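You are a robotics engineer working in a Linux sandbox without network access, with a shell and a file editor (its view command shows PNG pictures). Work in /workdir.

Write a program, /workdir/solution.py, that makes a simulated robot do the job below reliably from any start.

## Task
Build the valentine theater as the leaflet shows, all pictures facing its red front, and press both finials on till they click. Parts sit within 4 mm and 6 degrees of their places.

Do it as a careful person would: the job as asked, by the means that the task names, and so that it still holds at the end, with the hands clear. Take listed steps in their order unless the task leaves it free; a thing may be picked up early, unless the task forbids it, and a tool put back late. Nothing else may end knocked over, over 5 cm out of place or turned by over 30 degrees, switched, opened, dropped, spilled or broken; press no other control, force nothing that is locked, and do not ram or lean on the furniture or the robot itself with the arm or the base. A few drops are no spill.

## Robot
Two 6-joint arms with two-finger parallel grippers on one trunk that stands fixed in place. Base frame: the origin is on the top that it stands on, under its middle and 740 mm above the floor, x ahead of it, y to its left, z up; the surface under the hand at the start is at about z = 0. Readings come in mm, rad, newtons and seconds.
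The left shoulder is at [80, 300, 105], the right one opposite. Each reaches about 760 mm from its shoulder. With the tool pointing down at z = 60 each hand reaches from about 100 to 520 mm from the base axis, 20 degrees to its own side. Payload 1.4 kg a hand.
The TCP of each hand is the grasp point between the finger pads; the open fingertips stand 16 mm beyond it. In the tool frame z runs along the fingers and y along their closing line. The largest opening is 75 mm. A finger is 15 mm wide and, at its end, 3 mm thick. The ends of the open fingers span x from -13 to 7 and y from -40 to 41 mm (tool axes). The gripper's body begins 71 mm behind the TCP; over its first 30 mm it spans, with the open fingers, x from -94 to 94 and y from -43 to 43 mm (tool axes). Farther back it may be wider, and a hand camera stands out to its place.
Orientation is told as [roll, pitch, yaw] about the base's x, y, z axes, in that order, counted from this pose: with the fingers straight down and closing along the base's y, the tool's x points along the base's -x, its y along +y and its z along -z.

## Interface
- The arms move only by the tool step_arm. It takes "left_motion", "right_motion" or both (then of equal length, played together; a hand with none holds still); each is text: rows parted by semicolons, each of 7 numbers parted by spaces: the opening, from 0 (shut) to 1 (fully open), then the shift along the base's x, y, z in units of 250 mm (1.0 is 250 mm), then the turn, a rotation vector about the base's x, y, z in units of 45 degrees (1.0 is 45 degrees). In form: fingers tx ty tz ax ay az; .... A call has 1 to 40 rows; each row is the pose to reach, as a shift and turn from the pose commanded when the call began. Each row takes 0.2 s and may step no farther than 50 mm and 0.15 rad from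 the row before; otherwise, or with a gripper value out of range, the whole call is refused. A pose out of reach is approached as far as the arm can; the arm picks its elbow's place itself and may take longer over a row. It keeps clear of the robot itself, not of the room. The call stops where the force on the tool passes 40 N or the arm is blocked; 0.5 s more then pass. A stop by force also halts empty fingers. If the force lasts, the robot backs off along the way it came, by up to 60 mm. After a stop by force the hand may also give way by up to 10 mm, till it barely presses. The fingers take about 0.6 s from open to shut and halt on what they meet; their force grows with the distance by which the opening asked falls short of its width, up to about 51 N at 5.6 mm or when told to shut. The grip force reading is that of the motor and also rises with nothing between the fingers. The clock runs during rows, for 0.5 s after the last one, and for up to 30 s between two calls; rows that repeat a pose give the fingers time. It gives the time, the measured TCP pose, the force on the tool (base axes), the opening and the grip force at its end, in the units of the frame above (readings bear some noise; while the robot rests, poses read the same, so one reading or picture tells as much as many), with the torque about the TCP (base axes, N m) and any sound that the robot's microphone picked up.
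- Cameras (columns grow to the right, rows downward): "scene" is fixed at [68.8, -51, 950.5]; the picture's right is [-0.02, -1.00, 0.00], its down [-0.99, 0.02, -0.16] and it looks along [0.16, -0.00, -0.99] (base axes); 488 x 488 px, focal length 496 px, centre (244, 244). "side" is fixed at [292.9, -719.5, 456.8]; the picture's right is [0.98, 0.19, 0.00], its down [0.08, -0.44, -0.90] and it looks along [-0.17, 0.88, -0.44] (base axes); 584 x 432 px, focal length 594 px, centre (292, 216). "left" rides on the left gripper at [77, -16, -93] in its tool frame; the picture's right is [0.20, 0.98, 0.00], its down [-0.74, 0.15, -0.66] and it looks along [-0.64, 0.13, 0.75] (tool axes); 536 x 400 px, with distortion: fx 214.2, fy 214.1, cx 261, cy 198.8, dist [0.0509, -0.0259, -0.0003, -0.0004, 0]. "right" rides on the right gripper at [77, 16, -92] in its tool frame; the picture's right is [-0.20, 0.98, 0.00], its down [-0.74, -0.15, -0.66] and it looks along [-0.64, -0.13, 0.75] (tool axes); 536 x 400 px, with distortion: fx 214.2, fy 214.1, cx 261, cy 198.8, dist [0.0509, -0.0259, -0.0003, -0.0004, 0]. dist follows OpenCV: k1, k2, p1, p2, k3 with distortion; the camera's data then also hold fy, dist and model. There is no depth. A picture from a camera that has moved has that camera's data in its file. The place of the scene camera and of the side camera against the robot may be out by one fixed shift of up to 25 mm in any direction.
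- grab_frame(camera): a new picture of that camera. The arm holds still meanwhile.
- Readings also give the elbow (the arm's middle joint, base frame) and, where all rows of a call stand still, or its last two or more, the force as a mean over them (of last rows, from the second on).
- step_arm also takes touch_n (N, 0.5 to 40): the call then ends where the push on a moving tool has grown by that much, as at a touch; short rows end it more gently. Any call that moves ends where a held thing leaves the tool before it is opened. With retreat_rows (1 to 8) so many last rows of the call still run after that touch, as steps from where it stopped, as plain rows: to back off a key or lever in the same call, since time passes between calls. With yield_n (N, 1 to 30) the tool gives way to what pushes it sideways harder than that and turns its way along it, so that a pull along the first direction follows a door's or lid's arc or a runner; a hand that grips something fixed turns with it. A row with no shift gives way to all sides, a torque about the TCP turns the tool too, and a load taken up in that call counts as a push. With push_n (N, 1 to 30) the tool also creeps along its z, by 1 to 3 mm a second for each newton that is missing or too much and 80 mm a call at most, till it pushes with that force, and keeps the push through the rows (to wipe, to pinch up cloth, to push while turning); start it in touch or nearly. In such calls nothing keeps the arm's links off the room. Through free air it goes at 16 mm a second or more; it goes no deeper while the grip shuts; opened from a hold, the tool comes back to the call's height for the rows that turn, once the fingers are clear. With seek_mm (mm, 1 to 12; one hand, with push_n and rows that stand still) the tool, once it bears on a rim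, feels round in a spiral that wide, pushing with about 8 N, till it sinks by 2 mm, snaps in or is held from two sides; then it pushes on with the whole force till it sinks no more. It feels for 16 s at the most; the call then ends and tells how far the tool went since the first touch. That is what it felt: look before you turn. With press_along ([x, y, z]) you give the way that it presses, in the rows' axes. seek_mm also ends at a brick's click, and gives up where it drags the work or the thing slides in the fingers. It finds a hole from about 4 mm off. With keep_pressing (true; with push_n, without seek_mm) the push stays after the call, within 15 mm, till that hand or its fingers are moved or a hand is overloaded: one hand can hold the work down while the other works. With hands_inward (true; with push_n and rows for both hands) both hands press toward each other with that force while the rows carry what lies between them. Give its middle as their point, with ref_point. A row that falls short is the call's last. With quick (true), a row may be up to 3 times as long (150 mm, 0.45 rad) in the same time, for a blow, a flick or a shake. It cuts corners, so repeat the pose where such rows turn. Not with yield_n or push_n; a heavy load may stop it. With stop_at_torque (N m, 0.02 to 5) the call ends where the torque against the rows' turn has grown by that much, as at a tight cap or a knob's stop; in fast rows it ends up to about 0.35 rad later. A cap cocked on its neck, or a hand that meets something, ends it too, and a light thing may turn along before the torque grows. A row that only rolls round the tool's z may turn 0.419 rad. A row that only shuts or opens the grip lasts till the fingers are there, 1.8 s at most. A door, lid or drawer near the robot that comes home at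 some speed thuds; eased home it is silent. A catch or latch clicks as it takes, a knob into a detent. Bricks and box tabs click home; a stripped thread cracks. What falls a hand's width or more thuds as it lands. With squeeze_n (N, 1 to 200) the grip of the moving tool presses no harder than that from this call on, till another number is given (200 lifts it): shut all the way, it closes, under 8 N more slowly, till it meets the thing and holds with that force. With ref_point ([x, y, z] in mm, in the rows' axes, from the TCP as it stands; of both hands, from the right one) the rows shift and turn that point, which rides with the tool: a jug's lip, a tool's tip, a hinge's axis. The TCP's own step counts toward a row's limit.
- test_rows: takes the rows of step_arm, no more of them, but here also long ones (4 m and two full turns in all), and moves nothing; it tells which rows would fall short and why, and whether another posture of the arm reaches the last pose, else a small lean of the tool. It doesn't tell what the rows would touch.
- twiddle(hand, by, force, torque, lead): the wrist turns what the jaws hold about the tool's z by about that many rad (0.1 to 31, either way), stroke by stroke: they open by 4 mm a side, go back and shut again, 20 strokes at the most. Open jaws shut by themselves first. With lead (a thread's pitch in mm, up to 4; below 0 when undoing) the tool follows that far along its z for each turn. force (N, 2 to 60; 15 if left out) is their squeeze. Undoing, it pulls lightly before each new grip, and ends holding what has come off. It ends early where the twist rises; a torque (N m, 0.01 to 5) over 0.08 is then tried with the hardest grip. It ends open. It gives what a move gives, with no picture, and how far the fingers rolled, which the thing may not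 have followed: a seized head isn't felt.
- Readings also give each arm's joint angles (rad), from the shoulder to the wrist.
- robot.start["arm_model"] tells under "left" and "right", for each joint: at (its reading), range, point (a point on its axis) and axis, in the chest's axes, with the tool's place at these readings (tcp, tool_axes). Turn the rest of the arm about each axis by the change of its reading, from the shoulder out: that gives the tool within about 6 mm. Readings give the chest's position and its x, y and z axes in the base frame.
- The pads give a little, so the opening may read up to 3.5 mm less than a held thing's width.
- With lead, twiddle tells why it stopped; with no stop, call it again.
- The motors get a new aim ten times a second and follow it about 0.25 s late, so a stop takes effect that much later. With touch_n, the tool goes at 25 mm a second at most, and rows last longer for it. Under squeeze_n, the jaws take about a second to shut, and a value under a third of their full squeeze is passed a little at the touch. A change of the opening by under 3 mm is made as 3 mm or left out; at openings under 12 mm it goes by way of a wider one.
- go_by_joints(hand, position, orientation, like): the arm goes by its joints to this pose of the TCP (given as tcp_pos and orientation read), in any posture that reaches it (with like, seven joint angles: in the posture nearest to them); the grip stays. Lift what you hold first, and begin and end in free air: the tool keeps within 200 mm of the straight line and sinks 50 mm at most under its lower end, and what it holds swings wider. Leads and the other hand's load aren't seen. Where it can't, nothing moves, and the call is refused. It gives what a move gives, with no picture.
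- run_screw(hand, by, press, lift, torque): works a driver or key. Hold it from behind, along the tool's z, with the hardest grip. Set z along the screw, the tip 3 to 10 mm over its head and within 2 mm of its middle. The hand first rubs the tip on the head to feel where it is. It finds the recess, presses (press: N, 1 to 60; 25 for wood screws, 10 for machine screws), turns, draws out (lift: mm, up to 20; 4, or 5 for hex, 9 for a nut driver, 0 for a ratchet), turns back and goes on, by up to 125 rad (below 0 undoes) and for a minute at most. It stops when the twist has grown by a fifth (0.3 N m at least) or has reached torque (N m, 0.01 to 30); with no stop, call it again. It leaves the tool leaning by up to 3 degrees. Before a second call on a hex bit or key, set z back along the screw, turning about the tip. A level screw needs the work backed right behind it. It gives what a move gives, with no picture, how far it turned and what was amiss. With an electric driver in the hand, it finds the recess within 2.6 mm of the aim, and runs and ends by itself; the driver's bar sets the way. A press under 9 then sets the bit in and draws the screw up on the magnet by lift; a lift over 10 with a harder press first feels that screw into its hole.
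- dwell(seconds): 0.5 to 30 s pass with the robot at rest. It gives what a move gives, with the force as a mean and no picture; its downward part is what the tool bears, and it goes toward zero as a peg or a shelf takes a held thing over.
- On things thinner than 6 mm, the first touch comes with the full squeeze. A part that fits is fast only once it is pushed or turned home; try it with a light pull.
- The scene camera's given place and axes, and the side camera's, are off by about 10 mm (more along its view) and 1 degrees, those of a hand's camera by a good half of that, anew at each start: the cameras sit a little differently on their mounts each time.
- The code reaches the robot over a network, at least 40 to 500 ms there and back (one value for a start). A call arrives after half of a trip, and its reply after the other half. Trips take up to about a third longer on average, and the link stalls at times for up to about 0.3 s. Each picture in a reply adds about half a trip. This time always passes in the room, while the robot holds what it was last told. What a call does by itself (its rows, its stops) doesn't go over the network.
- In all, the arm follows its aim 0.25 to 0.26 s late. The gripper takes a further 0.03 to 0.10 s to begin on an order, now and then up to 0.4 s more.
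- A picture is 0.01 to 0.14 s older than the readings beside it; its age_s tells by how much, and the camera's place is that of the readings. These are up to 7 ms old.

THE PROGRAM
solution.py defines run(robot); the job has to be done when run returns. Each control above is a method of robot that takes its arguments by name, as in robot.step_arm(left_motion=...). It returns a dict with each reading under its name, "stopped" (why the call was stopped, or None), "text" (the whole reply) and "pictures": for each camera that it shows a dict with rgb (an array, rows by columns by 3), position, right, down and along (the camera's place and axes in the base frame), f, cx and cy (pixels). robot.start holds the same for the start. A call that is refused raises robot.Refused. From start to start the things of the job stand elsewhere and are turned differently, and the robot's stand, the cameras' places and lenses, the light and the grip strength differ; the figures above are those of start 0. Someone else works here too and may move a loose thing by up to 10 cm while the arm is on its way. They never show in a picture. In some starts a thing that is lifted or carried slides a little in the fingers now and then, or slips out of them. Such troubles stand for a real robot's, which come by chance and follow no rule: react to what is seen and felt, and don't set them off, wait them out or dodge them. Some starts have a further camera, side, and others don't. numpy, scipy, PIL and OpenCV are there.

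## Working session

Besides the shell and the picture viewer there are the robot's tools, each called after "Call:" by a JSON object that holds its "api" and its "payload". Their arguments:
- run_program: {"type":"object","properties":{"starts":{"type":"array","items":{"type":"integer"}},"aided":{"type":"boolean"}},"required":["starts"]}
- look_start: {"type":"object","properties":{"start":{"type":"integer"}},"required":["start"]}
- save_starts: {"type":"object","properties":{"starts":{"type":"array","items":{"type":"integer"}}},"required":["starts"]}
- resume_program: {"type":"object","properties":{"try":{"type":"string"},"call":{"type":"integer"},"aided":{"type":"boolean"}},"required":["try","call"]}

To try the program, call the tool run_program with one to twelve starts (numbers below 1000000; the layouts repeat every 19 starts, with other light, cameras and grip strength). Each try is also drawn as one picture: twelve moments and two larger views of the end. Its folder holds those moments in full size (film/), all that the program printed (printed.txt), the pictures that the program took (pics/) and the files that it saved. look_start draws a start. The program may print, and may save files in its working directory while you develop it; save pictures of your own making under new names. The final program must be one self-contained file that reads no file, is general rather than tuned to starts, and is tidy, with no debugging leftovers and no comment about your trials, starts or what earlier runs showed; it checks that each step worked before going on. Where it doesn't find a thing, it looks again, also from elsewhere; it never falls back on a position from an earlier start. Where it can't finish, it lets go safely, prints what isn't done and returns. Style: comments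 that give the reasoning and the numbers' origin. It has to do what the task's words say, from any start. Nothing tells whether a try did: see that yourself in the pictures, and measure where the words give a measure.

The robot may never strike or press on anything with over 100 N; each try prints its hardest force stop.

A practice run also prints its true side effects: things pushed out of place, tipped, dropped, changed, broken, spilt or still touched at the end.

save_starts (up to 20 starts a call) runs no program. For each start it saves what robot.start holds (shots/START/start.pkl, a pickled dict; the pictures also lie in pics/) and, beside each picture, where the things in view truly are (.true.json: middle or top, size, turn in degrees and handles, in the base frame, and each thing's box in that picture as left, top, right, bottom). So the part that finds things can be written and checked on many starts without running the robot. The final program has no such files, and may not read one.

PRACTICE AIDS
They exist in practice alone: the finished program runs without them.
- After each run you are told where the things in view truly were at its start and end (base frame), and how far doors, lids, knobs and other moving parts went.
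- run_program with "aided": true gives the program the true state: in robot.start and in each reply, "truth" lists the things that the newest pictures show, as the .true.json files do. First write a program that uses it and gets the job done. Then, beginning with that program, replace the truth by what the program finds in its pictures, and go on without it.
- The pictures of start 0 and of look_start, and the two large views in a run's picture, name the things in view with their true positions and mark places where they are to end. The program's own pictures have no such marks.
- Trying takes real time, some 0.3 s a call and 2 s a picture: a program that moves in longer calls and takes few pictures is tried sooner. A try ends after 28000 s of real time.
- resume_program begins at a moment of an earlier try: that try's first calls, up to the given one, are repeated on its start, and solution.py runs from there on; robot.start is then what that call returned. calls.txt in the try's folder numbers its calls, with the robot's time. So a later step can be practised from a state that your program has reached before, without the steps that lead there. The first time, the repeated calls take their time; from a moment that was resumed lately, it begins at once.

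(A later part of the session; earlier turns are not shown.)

View /workdir/tmp/a.png

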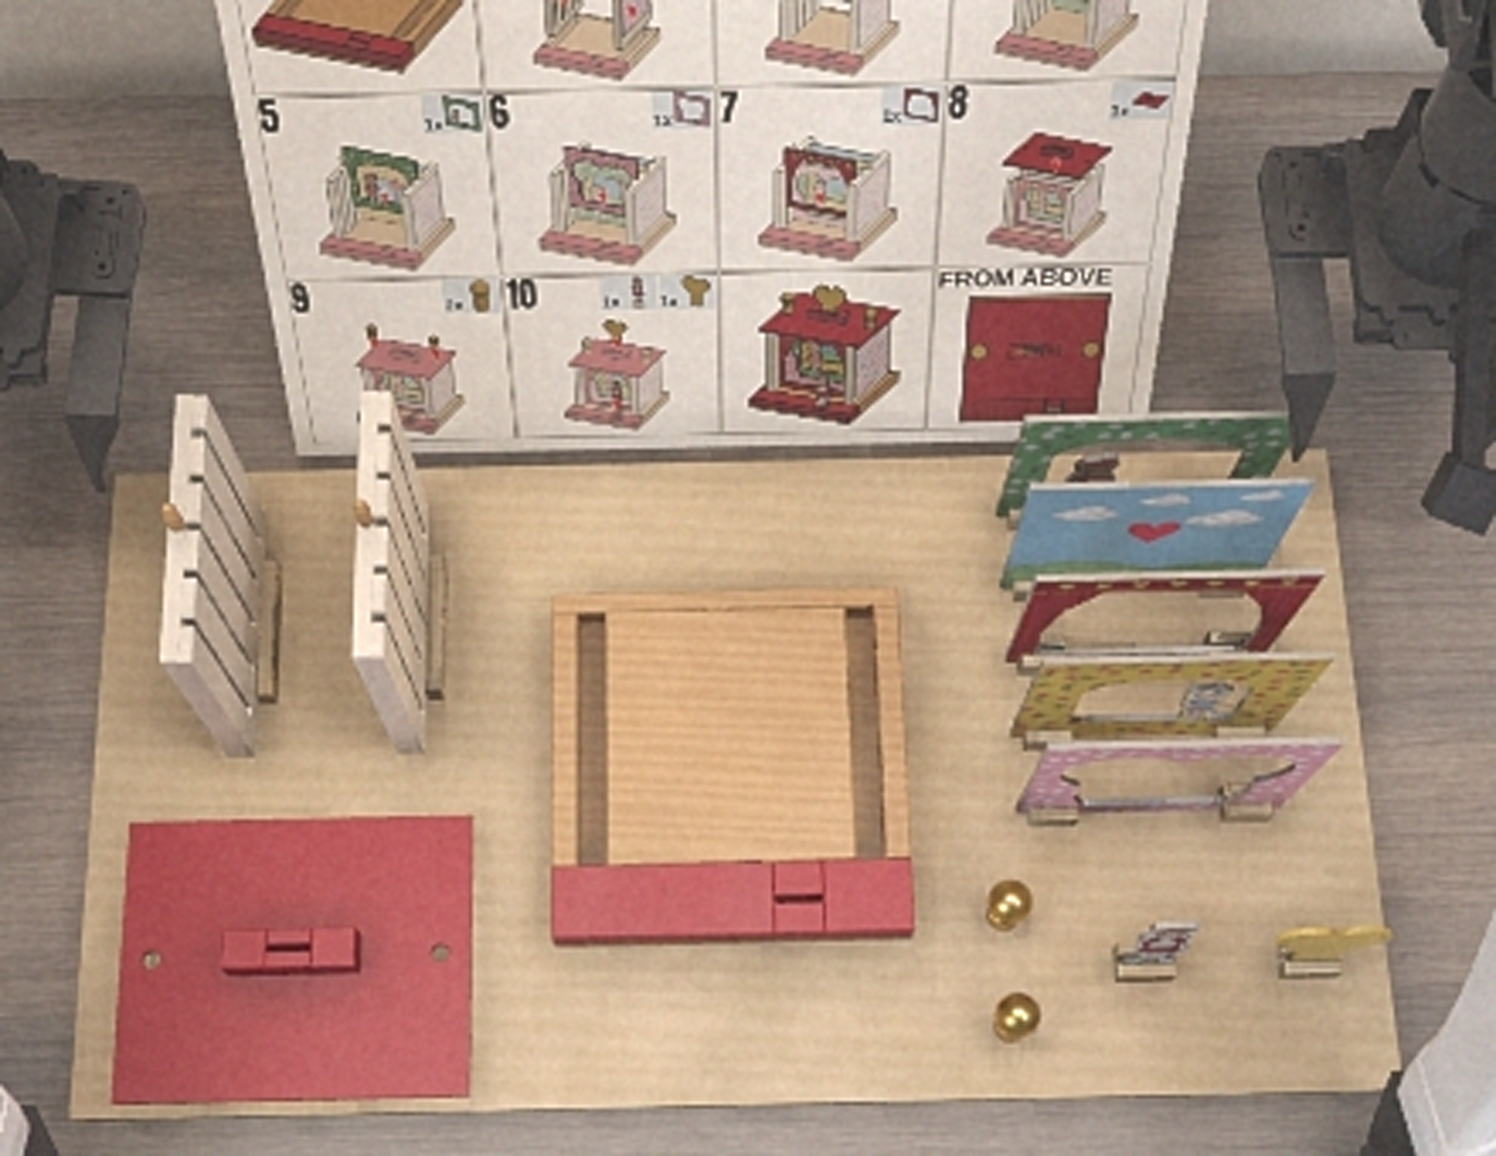

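View /workdir/tmp/b.png

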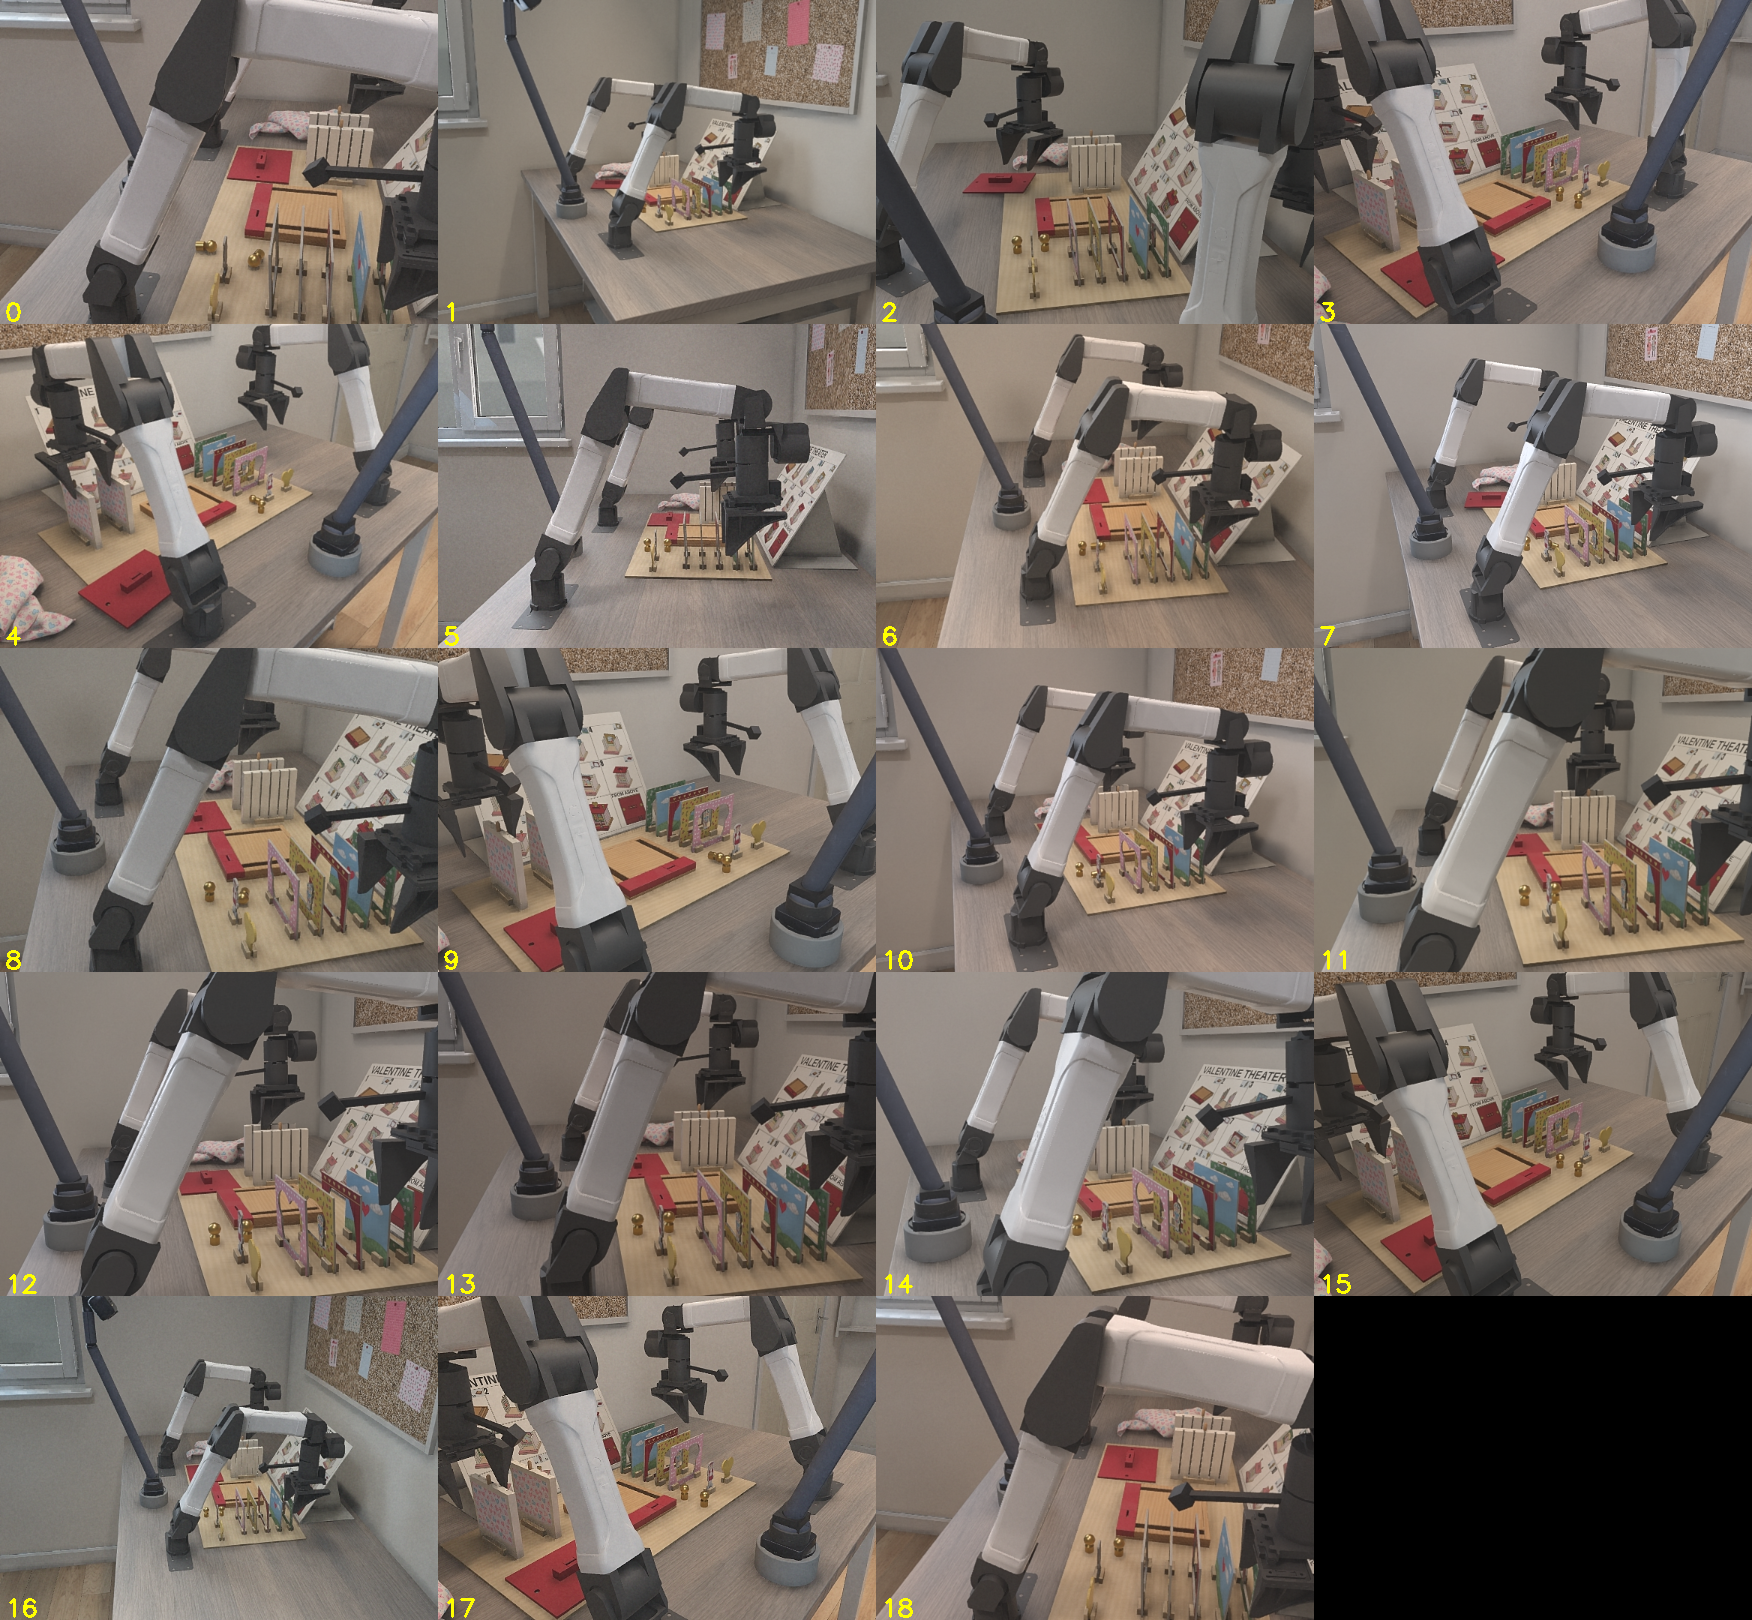

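Call:
{"api": "look_start", "payload": {"start": 2}}

```text
time: 0.0
left_tcp_pos: [399.6, 297.9, 112.9]
left_orientation: [-0.004, -0.007, 0.002]
left_ft_force: [-0.5, 0.3, 0.0]
left_torque: [-0.02, -0.02, -0.02]
left_gripper_width: 75.1
left_grasp_force: 0.1
left_joint angles: [0.005, 0.429, 0.0, 1.349, 1.356, 1.567, 0.005]
left_elbow: [190.1, 299.1, 345.0]
right_tcp_pos: [306.6, -298.4, 130.8]
right_orientation: [0.003, 0.0, -0.002]
right_ft_force: [-0.2, -0.4, 0.4]
right_torque: [0.01, -0.03, -0.01]
right_gripper_width: 75.1
right_grasp_force: 0.0
right_joint angles: [0.005, 0.07, 0.0, 1.73, 1.342, 1.567, 0.005]
right_elbow: [99.1, -299.9, 368.0]
chest position: [-0.0, 0.0, 105.1]
chest axes: [[1.0, 0.0, 0.0], [0.0, 1.0, 0.0], [0.0, 0.0, 1.0]]
pictures: runs/002_start2/pics/000_scene.png, runs/002_start2/pics/000_right.png, runs/002_start2/pics/000_left.png, runs/002_start2/pics/000_side.png
```

```bash
mkdir -p /workdir/dev && cd /workdir/dev && cat > kin.py <<'EOF'
import math, time, pickle
import numpy as np, cv2
from scipy.spatial.transform import Rotation as Rot

def rot(v):
    return cv2.Rodrigues(np.asarray(v, float))[0]
def rotvec(R):
    return Rot.from_matrix(R).as_rotvec()
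def pose(R=None, p=(0, 0, 0)):
    T = np.eye(4)
    if R is not None: T[:3, :3] = R
    T[:3, 3] = p
    return T
def inv(T):
    return pose(T[:3, :3].T, -T[:3, :3].T @ T[:3, 3])
def apply(T, P):
    return np.asarray(P, float) @ T[:3, :3].T + T[:3, 3]
def rx(d): return rot([math.radians(d), 0, 0])
def ry(d): return rot([0, math.radians(d), 0])
def rz(d): return rot([0, 0, math.radians(d)])
DOWN = np.diag([-1.0, 1.0, -1.0])
def from_rpy(o): return Rot.from_euler('xyz', o).as_matrix() @ DOWN
def to_rpy(R): return Rot.from_matrix(R @ DOWN).as_euler('xyz')
J = [0, 1, 3, 4, 5, 6]
class Chain:
    def __init__(self, start, hand):
        m = start['arm_model'][hand]
        A = np.array(start['chest axes'], float).T
        c = np.array(start['chest position'], float)
        self.q0 = np.array(m['at'])[J]
        self.lim = np.array(m['range'])[J]
        self.pt = np.array(m['point'])[J] @ A.T + c
        ax = np.array(m['axis'])[J] @ A.T
        self.ax = ax / np.linalg.norm(ax, axis=1)[:, None]
        U, _, V = np.linalg.svd(A @ np.array(m['tool_axes']).T)
        self.T0 = pose(U @ V, A @ np.array(m['tcp']) + c)
    def fk(self, q, full=False):
        T = np.eye(4); pts = []; axs = []
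        for i in range(6):
            pts.append(T[:3, :3] @ self.pt[i] + T[:3, 3]); axs.append(T[:3, :3] @ self.ax[i])
            R = rot(self.ax[i] * (q[i] - self.q0[i]))
            T = T @ pose(R, self.pt[i] - R @ self.pt[i])
        T = T @ self.T0
        if not full: return T
        pts = np.array(pts); axs = np.array(axs)
        return T, np.vstack([np.cross(axs, T[:3, 3] - pts).T, axs.T]), pts
    def ik(self, T, q=None, clip=False):
        if q is None:
            d = T[:3, 3] - 150 * T[:3, 2] - self.pt[0]
            q = np.array([math.atan2(d[1], d[0]) * self.ax[0][2], 0.4, 1.5, 0.8, 1.57, 0])
        q = np.array(q, float)
        for _ in range(60):
            F, Jc, _p = self.fk(q, True)
            e = np.r_[T[:3, 3] - F[:3, 3], 200 * rotvec(T[:3, :3] @ F[:3, :3].T)]
            if np.linalg.norm(e) < 0.02: break
            Jc[3:] *= 200
            dq = np.linalg.solve(Jc.T @ Jc + 25 * np.eye(6), Jc.T @ e)
            q += dq * min(1, 0.4 / np.abs(dq).max())
            if clip: q = np.clip(q, self.lim[:, 0], self.lim[:, 1])
        return q, np.linalg.norm(e)
    def margin(self, q):
        return np.minimum(q - self.lim[:, 0], self.lim[:, 1] - q).min()
EOF
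python3 -c "
from kin import *
np.set_printoptions(precision=2,suppress=True,linewidth=150)
s=pickle.load(open('../shots/0/start.pkl','rb'))
c=Chain(s,'right')
print(c.fk(np.array(s['right_joint angles'])[J]), from_rpy(s['right_orientation']))
# max z tool down vs radius
for r in [100,150,200,250,300,350,400,450,500,550]:
    out=[]
    for tilt in [0,15,30,45,60,90]:
        ok=[]
        for z in range(0,500,10):
            q,e=c.ik(pose(ry(-tilt)@DOWN,[60+r,-300,z]))
            if e<1 and c.margin(q)>0.03: ok.append(z)
        out.append((min(ok),max(ok)) if ok else None)
    print(r,out)
"

```

```text
[[  -1.      0.     -0.    398.09]
 [   0.      1.      0.   -297.32]
 [   0.      0.     -1.    130.59]
 [   0.      0.      0.      1.  ]] [[-1.  0.  0.]
 [ 0.  1.  0.]
 [ 0.  0. -1.]]
100 [(0, 140), (0, 170), (0, 210), None, None, None]
150 [(0, 160), (0, 200), (0, 250), (0, 320), (110, 400), None]
200 [(0, 170), (0, 220), (0, 280), (0, 350), (40, 430), (230, 490)]
250 [(0, 170), (0, 230), (0, 290), (0, 360), (30, 440), (160, 490)]
300 [(0, 160), (0, 230), (0, 300), (0, 370), (0, 440), (150, 490)]
350 [(0, 140), (0, 210), (0, 290), (0, 370), (0, 440), (90, 490)]
400 [(0, 100), (0, 190), (0, 270), (0, 350), (0, 420), (80, 490)]
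450 [(0, 40), (0, 150), (0, 250), (0, 330), (0, 400), (60, 490)]
500 [None, (0, 90), (0, 200), (0, 290), (0, 370), (30, 490)]
550 [None, None, (0, 130), (0, 240), (0, 330), (0, 490)]
```

```bash
cd /workdir/dev && cat > exp1.py <<'EOF'
class Rec:
    def __init__(s, robot): s.r = robot; s.log = [('start', {}, robot.start)]; s.last = robot.start
    def __call__(s, name, **kw):
        t = time.time()
        r = getattr(s.r, name)(**kw)
        s.log.append((name, kw, r))
        if 'left_tcp_pos' in r: s.last = r
        print(name, 'pics', list(r.get('pictures', {})), 'stopped', r.get('stopped'), 't', r.get('time'), 'real %.1f' % (time.time() - t))
        return r
    def save(s): pickle.dump(s.log, open('log.pkl', 'wb'))
def read(r, h): return pose(from_rpy(r[h + '_orientation']), r[h + '_tcp_pos'])
def rows(T0, T1, g, mm=30, rad=0.12):
    d = T1[:3, 3] - T0[:3, 3]; w = rotvec(T1[:3, :3] @ T0[:3, :3].T)
    n = int(max(1, math.ceil(np.linalg.norm(d) / mm), math.ceil(np.linalg.norm(w) / rad)))
    return '; '.join(' '.join('%.5f' % v for v in [g, *(d * k / n / 250), *(w * k / n / (math.pi / 4))]) for k in range(1, n + 1))
def run(robot):
    np.set_printoptions(precision=2, suppress=True, linewidth=150)
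    print([a for a in dir(robot) if not a.startswith('_')])
    R = Rec(robot)
    cmd = {h: read(robot.start, h) for h in ('left', 'right')}
    def mv(h, T, g=1):
        r = R('step_arm', **{h + '_motion': rows(cmd[h], T, g)})
        cmd[h] = T
        M = read(r, h)
        print('  err', M[:3, 3] - T[:3, 3], np.degrees(rotvec(M[:3, :3] @ T[:3, :3].T)), 'F', r[h + '_ft_force'])
        return r
    try:
        r = mv('right', pose(ry(-30) @ DOWN, [340, -300, 250]))
        print(r['text']); print(r.keys())
        mv('left', pose(ry(-30) @ DOWN, [340, 300, 250]))
        r = R('grab_frame', camera='scene'); print(r['text'], r.keys())
        r = R('test_rows', right_motion='1 0 0 2 0 0 0'); print(r)
        def look(h, yaw, tilt, p):
            mv(h, pose(rz(yaw) @ ry(-tilt) @ DOWN, p))
            R('grab_frame', camera=h)
        look('right', 10, 40, [480, -120, 290])
        look('right', 10, 30, [490, -120, 210])
        look('right', 20, 30, [490, -10, 210])
        look('right', 20, 15, [440, -10, 140])
        look('right', 20, 15, [440, -90, 150])
        look('right', 30, 15, [330, -30, 150])
        look('right', 30, 0, [300, -30, 70])
        look('right', 80, 20, [360, 40, 150])
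        look('right', 80, 30, [360, 110, 200])
        look('right', 40, 30, [300, -150, 200])
        look('right', 10, 10, [270, -200, 160])
        look('right', 10, 0, [230, -200, 120])
        look('right', 40, 30, [250, -250, 220])
        look('left', -10, 40, [480, 100, 290])
        look('left', -10, 30, [490, 100, 220])
        look('left', -20, 20, [330, 200, 200])
        look('left', -20, 10, [250, 190, 120])
        look('left', -20, 0, [230, 190, 70])
    finally:
        R.save()
EOF
cat kin.py exp1.py > ../solution.py
```

```text
(no output)
```

Call:
{"api": "run_program", "payload": {"starts": [16], "aided": true}}

```text
start 16: the program ran to its end; ended at 45 s after 40 calls; force stops 0; side effects: th wall1 is still touched; picture: runs/003_start16/film.png
truly, at the start (base frame, mm): grooved side wall middle [367.0, 140.0, 76.0], turned -90.0 degrees; grooved side wall middle [367.0, 220.0, 76.0], turned -90.0 degrees; red scenery card middle [343.0, -205.0, 60.0], turned -90.0 degrees; pink scenery card middle [267.0, -205.0, 60.0], turned -90.0 degrees; green scenery card middle [419.0, -205.0, 60.0], turned -90.0 degrees; yellow scenery card middle [305.0, -205.0, 60.0], turned -90.0 degrees; blue scenery card middle [384.0, -205.0, 60.0], turned -90.0 degrees; theater roof middle [207.0, 190.0, 17.0], turned -90.0 degrees; gold heart crest middle [195.0, -272.0, 35.0], turned -90.0 degrees; cat actor figure middle [195.0, -198.0, 43.0], turned -90.0 degrees; gold finial middle [220.0, -135.0, 23.0], turned -90.0 degrees; gold finial middle [168.0, -135.0, 23.0], turned -90.0 degrees; tea towel middle [293.0, 427.0, 22.0], its own corners [[429.0, 441.0, 1.0], [309.0, 489.0, 1.0], [166.0, 343.0, 1.0], [273.0, 480.0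, 30.0]], 20% lying open; theater stage middle [293.0, -10.0, 16.0], turned -90.0 degrees; theater board middle [295.0, -10.0, 10.0], turned -90.0 degrees; theater leaflet middle [560.0, -10.0, 133.0], turned -90.0 degrees
truly, at the end (base frame, mm): grooved side wall middle [367.0, 140.0, 76.0], turned -90.0 degrees; grooved side wall middle [367.0, 225.0, 76.0], turned -90.0 degrees; red scenery card middle [343.0, -205.0, 60.0], turned -90.0 degrees; pink scenery card middle [267.0, -205.0, 60.0], turned -90.0 degrees; green scenery card middle [419.0, -205.0, 60.0], turned -90.0 degrees; yellow scenery card middle [305.0, -205.0, 60.0], turned -90.0 degrees; blue scenery card middle [384.0, -205.0, 60.0], turned -90.0 degrees; theater roof middle [207.0, 190.0, 17.0], turned -90.0 degrees; gold heart crest middle [195.0, -272.0, 35.0], turned -90.0 degrees; cat actor figure middle [195.0, -198.0, 43.0], turned -90.0 degrees; gold finial middle [220.0, -135.0, 23.0], turned -90.0 degrees; gold finial middle [168.0, -135.0, 23.0], turned -90.0 degrees; theater stage middle [293.0, -10.0, 16.0], turned -90.0 degrees; theater board middle [295.0, -10.0, 10.0], turned -90.0 degrees; tea towel middle [293.0, 427.0, 22.0], its own corners [[429.0, 441.0, 1.0], [309.0, 489.0, 1.0], [166.0, 343.0, 1.0], [273.0, 480.0, 30.0]], 20% lying open; theater leaflet middle [560.0, -10.0, 133.0], turned -90.0 degrees
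opped None t None real 0.7
step_arm pics [] stopped None t 12.5 real 0.8
  err [  0.  -47.9  -0.5] [-1.17 -0.7  -3.74] F [-2.2, 0.2, -1.1]
grab_frame pics ['right'] stopped None t None real 0.6
step_arm pics [] stopped None t 14.4 real 0.8
  err [  0.1 -48.5  -0.7] [-1.36 -0.46 -4.06] F [1.2, 1.3, 0.7]
grab_frame pics ['right'] stopped None t None real 0.7
step_arm pics [] stopped None t 16.6 real 1.0
  err [ -1.7 -47.4  -1.1] [-1.07 -0.46 -3.9 ] F [0.2, 0.1, 1.1]
grab_frame pics ['right'] stopped None t None real 0.8
step_arm pics [] stopped None t 18.5 real 0.8
  err [  0.  -46.9  -0.2] [-2.   -1.6  -3.42] F [0.7, -0.3, 1.0]
grab_frame pics ['right'] stopped None t None real 0.7
step_arm pics [] stopped None t 21.3 real 1.4
  err [  0.4 -47.   -0.9] [-0.05 -0.76 -4.47] F [1.3, 1.3, 0.5]
grab_frame pics ['right'] stopped None t None real 0.7
step_arm pics [] stopped None t 23.2 real 0.8
  err [ -0.8 -48.6  -1.4] [-0.2  -0.52 -4.11] F [-1.1, -1.6, -1.3]
grab_frame pics ['right'] stopped None t None real 0.6
step_arm pics [] stopped None t 26.2 real 1.4
  err [  1.2 -47.2  -0.4] [-0.08 -0.46 -4.39] F [0.5, 1.1, 0.4]
grab_frame pics ['right'] stopped None t None real 0.7
step_arm pics [] stopped None t 28.6 real 1.2
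  err [ -0.9 -45.6  -0.5] [-1.27 -0.27 -3.81] F [-0.7, -0.2, -0.8]
grab_frame pics ['right'] stopped None t None real 0.6
step_arm pics [] stopped None t 30.2 real 0.7
  err [ -0.4 -45.4   1.2] [-2.03 -0.81 -3.71] F [0.5, 0.1, 0.5]
grab_frame pics ['right'] stopped None t None real 0.8
step_arm pics [] stopped None t 32.9 real 1.2
  err [  0.3 -46.2  -0.3] [-0.25 -0.08 -4.22] F [-0.7, 1.0, -0.1]
grab_frame pics ['right'] stopped None t None real 0.6
step_arm pics [] stopped None t 35.9 real 1.5
  err [ 0.   0.9 -1.5] [ 0.    0.01 -0.2 ] F [-0.8, 0.2, -0.4]
grab_frame pics ['left'] stopped None t None real 0.6
step_arm pics [] stopped None t 37.7 real 0.8
  err [-0.9  1.1 -1.4] [ 0.17 -0.17  0.09] F [3.3, -1.3, 1.7]
grab_frame pics ['left'] stopped None t None real 0.6
step_arm pics [] stopped None t 40.4 real 1.2
  err [-0.6 -1.   0.4] [ 0.06 -0.14  0.33] F [1.0, -0.9, 1.2]
grab_frame pics ['left'] stopped None t None real 0.6
step_arm pics [] stopped None t 42.4 real 0.9
  err [ 0.1  0.  -1.4] [-0.07 -0.19 -0.28] F [1.1, 0.0, -0.5]
grab_frame pics ['left'] stopped None t None real 0.6
step_arm pics [] stopped None t 44.0 real 1.0
  err [ 3.7 12.3  5.8] [ 4.15 -2.34  0.61] F [-4.3, 1.2, 20.8]
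grab_frame pics ['left'] stopped None t None real 1.0
```

```bash
cd /workdir; ls runs/003_start16 runs/003_start16/pics | head -30; head -60 runs/003_start16/printed.txt; head -8 runs/003_start16/calls.txt | cut -c1-200
```

```text
runs/003_start16:
calls.txt
film
film.png
log.pkl
pics
printed.txt
solution.py

runs/003_start16/pics:
000_left.json
000_left.png
000_right.json
000_right.png
000_scene.json
000_scene.png
000_side.json
000_side.png
003_scene.json
003_scene.png
006_right.json
006_right.png
009_right.json
009_right.png
011_right.json
011_right.png
013_right.json
013_right.png
016_right.json
016_right.png
['Refused', 'start']
step_arm pics [] stopped None t 1.7 real 1.0
  err [-1.1  0.7 -0.6] [ 0.15  0.03 -0.09] F [-0.3, 0.6, 0.7]
time: 1.7
left_tcp_pos: [397.6, 297.7, 131.4]
left_orientation: [0.0, 0.002, 0.002]
left_ft_force: [0.0, -1.0, -0.4]
left_torque: [0.0, -0.01, 0.02]
left_gripper_width: 75.2
left_grasp_force: 0.1
left_joint angles: [0.005, 0.435, 0.0, 1.269, 1.44, 1.571, 0.007]
left_elbow: [191.2, 298.9, 345.2]
right_tcp_pos: [338.9, -299.3, 249.4]
right_orientation: [0.003, -0.523, -0.003]
right_ft_force: [-0.3, 0.6, 0.7]
right_torque: [0.01, -0.05, -0.01]
right_gripper_width: 75.2
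right_grasp_force: 0.1
right_joint angles: [0.002, -0.183, 0.0, 1.52, 1.279, 1.569, 0.003]
right_elbow: [32.1, -300.1, 365.0]
right joints allow a turn about the tool's z of: [2.094, -2.094]
chest position: [-0.0, 0.1, 105.2]
chest axes: [[1.0, 0.0, 0.0], [0.0, 1.0, 0.0], [0.0, 0.0, 1.0]]
dict_keys(['stopped', 'text', 'time', 'left_tcp_pos', 'left_orientation', 'left_ft_force', 'left_torque', 'left_gripper_width', 'left_grasp_force', 'left_joint angles', 'left_elbow', 'right_tcp_pos', 'right_orientation', 'right_ft_force', 'right_torque', 'right_gripper_width', 'right_grasp_force', 'right_joint angles', 'right_elbow', "right joints allow a turn about the tool's z of", 'chest position', 'chest axes', 'truth', 'pictures'])
step_arm pics [] stopped None t 3.6 real 1.0
  err [ 0.7 -0.5 -0.1] [-0.25  0.09 -0.03] F [1.1, -0.2, 0.9]
grab_frame pics ['scene'] stopped None t None real 0.6
taken dict_keys(['stopped', 'text', 'taken', 'truth', 'pictures'])
test_rows pics [] stopped None t None real 0.3
{'stopped': None, 'text': 'right hand would fall short: row 1 (row 1: joint 4 at its end (1 is at the shoulder); short by 444.0 mm and 0.0 rad; no clear posture reaches the last pose from here)', 'right hand would fall short': 'row 1 (row 1: joint 4 at its end (1 is at the shoulder); short by 444.0 mm and 0.0 rad; no clear posture reaches the last pose from here)', 'truth': [{'name': 'grooved side wall', 'centre': [367.0, 140.0, 76.0], 'size': [13.0, 124.0, 140.0], 'yaw': -90.0, 'tilt': 0, 'foot_top_z': [6.0, 146.0]}, {'name': 'grooved side wall', 'centre': [367.0, 220.0, 76.0], 'size': [13.0, 124.0, 140.0], 'yaw': -90.0, 'tilt': 0, 'foot_top_z': [6.0, 146.0]}, {'name': 'red scenery card', 'centre': [343.0, -205.0, 60.0], 'size': [124.0, 3.0, 108.0], 'yaw': -90.0, 'tilt': 3, 'foot_top_z':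 [6.0, 114.0]}, {'name': 'pink scenery card', 'centre': [267.0, -205.0, 60.0], 'size': [124.0, 3.0, 108.0], 'yaw': -90.0, 'tilt': 3, 'foot_top_z': [6.0, 114.0]}, {'name': 'green scenery card', 'centre': [419.0, -205.0, 60.0], 'size': [124.0, 3.0, 108.0], 'yaw': -90.0, 'tilt': 3, 'foot_top_z': [6.0, 114.0]}, {'name': 'yellow scenery card', 'centre': [305.0, -205.0, 60.0], 'size': [124.0, 3.0, 108.0], 'yaw': -90.0, 'tilt': 3, 'foot_top_z': [6.0, 114.0]}, {'name': 'blue scenery card', 'centre': [384.0, -205.0, 60.0], 'size': [124.0, 3.0, 108.0], 'yaw': -90.0, 'tilt': 0, 'foot_top_z': [6.0, 114.0]}, {'name': 'theater roof', 'centre': [207.0, 190.0, 17.0], 'size': [160.0, 132.0, 21.0], 'yaw': -90.0, 'tilt': 0, 'foot_top_z': [6.0, 27.0]}, {'name': 'gold heart crest', 'centre': [195.0, -272.0, 35.0], 'size': [50.0, 3.0, 58.0], 'yaw': -90.0, 'tilt': 0, 'foot_top_z': [6.0, 65.0]}, {'name': 'cat actor figure', 'centre': [195.0, -198.0, 43.0], 'size': [25.0, 3.0, 75.0], 'yaw': -90.0, 'tilt': 0, 'foot_top_z': [6.0, 81.0]}, {'name': 'gold finial', 'centre': [220.0, -135.0, 23.0], 'size': [21.0, 21.0, 34.0], 'yaw': -90.0, 'tilt': 0, 'foot_top_z': [6.0, 40.0]}, {'name': 'gold finial', 'centre': [168.0, -135.0, 23.0], 'size': [21.0, 21.0, 34.0], 'yaw': -90.0, 'tilt': 0, 'foot_top_z': [6.0, 40.0]}, {'name': 'tea towel', 'centre': [293.0, 427.0, 22.0], 'corners': [[155.0, 387.0, 16.0], [166.0, 343.0, 1.0], [440.0, 449.0, 12.0], [401.0, 500.0, 1.0]], 'top_z': 55.0, 'own_corners': [[429.0, 441.0, 1.0], [309.0, 489.0, 1.0], [166.0, 343.0, 1.0], [273.0, 480.0, 30.0]], 'lies_open': 0.2}, {'name': 'theater stage', 'centre': [293.0, -10.0, 16.0], 'size': [164.0, 168.0, 20.0], 'yaw': -90.0, 'tilt': 0, 'foot_top_z': [6.0, 26.0]}, {'name': 'theater board', 'centre': [295.0, -10.0, 10.0], 'size': [600.0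, 320.0, 19.0], 'yaw': -90.0, 'tilt': 0, 'foot_top_z': [0.0, 19.0]}, {'name': 'theater leaflet', 'centre': [560.0, -10.0, 133.0], 'size': [420.0, 193.0, 265.0], 'yaw': -90.0, 'tilt': 0, 'foot_top_z': [0.0, 265.0]}], 'pictures': {}}
step_arm pics [] stopped None t 6.9 real 1.4
  err [ 0.4 -0.9 -0.6] [-0.09 -0.01  0.01] F [1.6, 1.4, 2.2]
grab_frame pics ['right'] stopped None t None real 0.8
step_arm pics [] stopped None t 8.9 real 0.9
  err [-0.1  0.  -0.5] [-0.19 -0.35  0.23] F [0.8, 0.0, 1.2]
grab_frame pics ['right'] stopped None t None real 0.7
step_arm pics [] stopped None t 10.7 real 0.9
  err [  0.3 -47.2  -0.2] [ 0.28 -0.54 -4.24] F [-0.6, -0.8, -0.1]
grab_frame pics ['right'] stopped None t None real 0.7
step_arm pics [] stopped None t 12.5 real 0.8
  err [  0.  -47.9  -0.5] [-1.17 -0.7  -3.74] F [-2.2, 0.2, -1.1]
grab_frame pics ['right'] stopped None t None real 0.6
step_arm pics [] stopped None t 14.4 real 0.8
  err [  0.1 -48.5  -0.7] [-1.36 -0.46 -4.06] F [1.2, 1.3, 0.7]
grab_frame pics ['right'] stopped None t None real 0.7
step_arm pics [] stopped None t 16.6 real 1.0
  err [ -1.7 -47.4  -1.1] [-1.07 -0.46 -3.9 ] F [0.2, 0.1, 1.1]
grab_frame pics ['right'] stopped None t None real 0.8
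step_arm pics [] stopped None t 18.5 real 0.8
  err [  0.  -46.9  -0.2] [-2.   -1.6  -3.42] F [0.7, -0.3, 1.0]
grab_frame pics ['right'] stopped None t None real 0.7
step_arm pics [] stopped None t 21.3 real 1.4
  err [  0.4 -47.   -0.9] [-0.05 -0.76 -4.47] F [1.3, 1.3, 0.5]
grab_frame pics ['right'] stopped None t None real 0.7
step_arm pics [] stopped None t 23.2 real 0.8
  err [ -0.8 -48.6  -1.4] [-0.2  -0.52 -4.11] F [-1.1, -1.6, -1.3]
grab_frame pics ['right'] stopped None t None real 0.6
step_arm pics [] stopped None t 26.2 real 1.4
  err [  1.2 -47.2  -0.4] [-0.08 -0.46 -4.39] F [0.5, 1.1, 0.4]
grab_frame pics ['right'] stopped None t None real 0.7
1 1.7 s step_arm
2 3.6 s step_arm
3 3.9 s grab_frame
4 4.3 s test_rows
5 6.9 s step_arm
6 7.2 s grab_frame
7 8.9 s step_arm
8 9.2 s grab_frame
```

View /workdir/runs/003_start16/film.png

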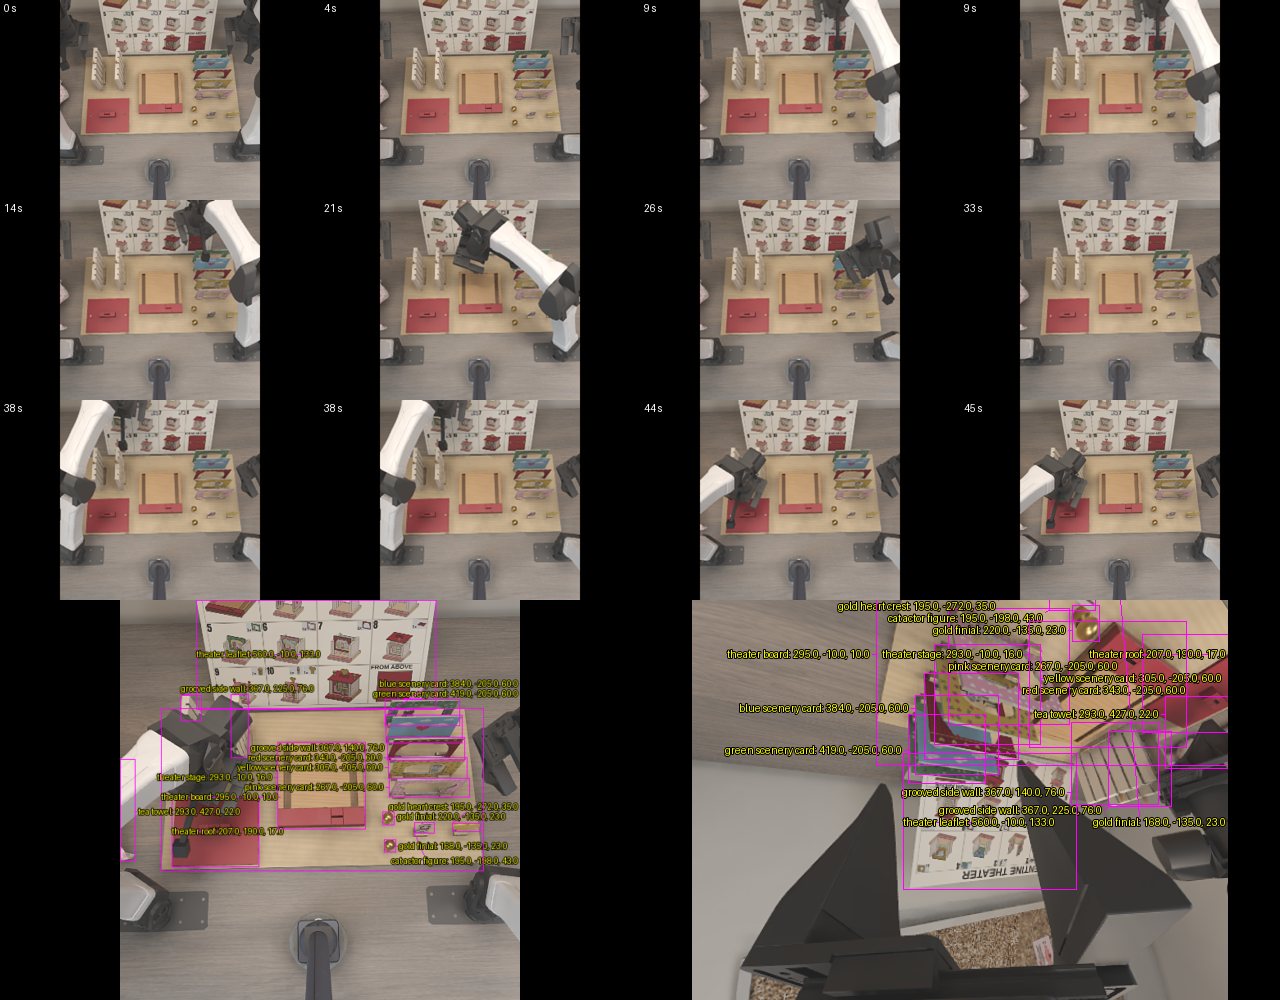

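```bash
cd /workdir; cat > dev/mont.py <<'EOF'
import sys,cv2,numpy as np
def mont(files,cols,out='/workdir/tmp/a.png',flip=False,scale=1.0):
    ims=[]
    for f in files:
        im=cv2.imread(f) if isinstance(f,str) else f
        if flip: im=im[::-1,::-1].copy()
        im=cv2.resize(im,None,fx=scale,fy=scale,interpolation=cv2.INTER_CUBIC if scale>1 else cv2.INTER_AREA)
        if isinstance(f,str): cv2.putText(im,f.split('/')[-1][:-4],(5,18),0,0.6,(0,255,255),2)
        ims.append(im)
    H=max(i.shape[0] for i in ims);W=max(i.shape[1] for i in ims)
    ims=[cv2.copyMakeBorder(i,0,H-i.shape[0],0,W-i.shape[1],0) for i in ims]
    while len(ims)%cols: ims.append(ims[0]*0)
    cv2.imwrite(out,np.vstack([np.hstack(ims[i:i+cols]) for i in range(0,len(ims),cols)]))
if __name__=='__main__':
    mont(sys.argv[4:],int(sys.argv[1]),flip=int(sys.argv[2]),scale=float(sys.argv[3]))
EOF
python3 -c "
import pickle
L=pickle.load(open('runs/003_start16/log.pkl','rb'))
for i,(n,k,r) in enumerate(L):
    if 6<i<11 and n=='step_arm': print(i,n,[ (a,b) for a,b in r.items() if a not in('truth','pictures','text') and not a.startswith('left') and not a.startswith('chest')])
"; ls runs/003_start16/pics/*.png | xargs -n1 basename | tr '\n' ' '; python3 dev/mont.py 4 1 0.9 $(ls runs/003_start16/pics/0[0-9]*_{right,left}.png | grep -v 000_)
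```

```text
7 step_arm [('stopped', None), ('time', 8.9), ('right_tcp_pos', [489.9, -120.0, 209.5]), ('right_orientation', [-0.005, -0.529, 0.181]), ('right_ft_force', [0.8, 0.0, 1.2]), ('right_torque', [-0.02, 0.02, 0.01]), ('right_gripper_width', 75.2), ('right_grasp_force', 0.1), ('right_joint angles', [0.422, 0.552, 0.0, 0.81, 1.267, 1.698, 0.209]), ('right_elbow', [204.0, -235.0, 330.0]), ("right joints allow a turn about the tool's z of", [1.745, -2.269])]
9 step_arm [('stopped', None), ('time', 10.7), ('right_tcp_pos', [490.3, -57.2, 209.8]), ('right_orientation', [0.002, -0.534, 0.274]), ('right_ft_force', [-0.6, -0.8, -0.1]), ('right_torque', [0.01, -0.01, 0.0]), ('right_gripper_width', 75.2), ('right_grasp_force', 0.1), ('right_joint angles', [0.538, 0.812, 0.0, 0.349, 1.463, 1.702, 0.229]), ('right_elbow', [242.0, -191.9, 287.2]), ('right hand out of reach, approached as far as the arm can', "row 3 (row 3: the arm can't take that pose from this posture; short by 19.0 mm and 0.035 rad)"), ("right joints allow a turn about the tool's z of", [1.745, -2.269])]
000_left.png 000_right.png 000_scene.png 000_side.png 003_scene.png 006_right.png 009_right.png 011_right.png 013_right.png 016_right.png 018_right.png 020_right.png 023_right.png 025_right.png 027_right.png 030_right.png 032_right.png 035_right.png 037_left.png 039_left.png 042_left.png 044_left.png 047_left.png 
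```

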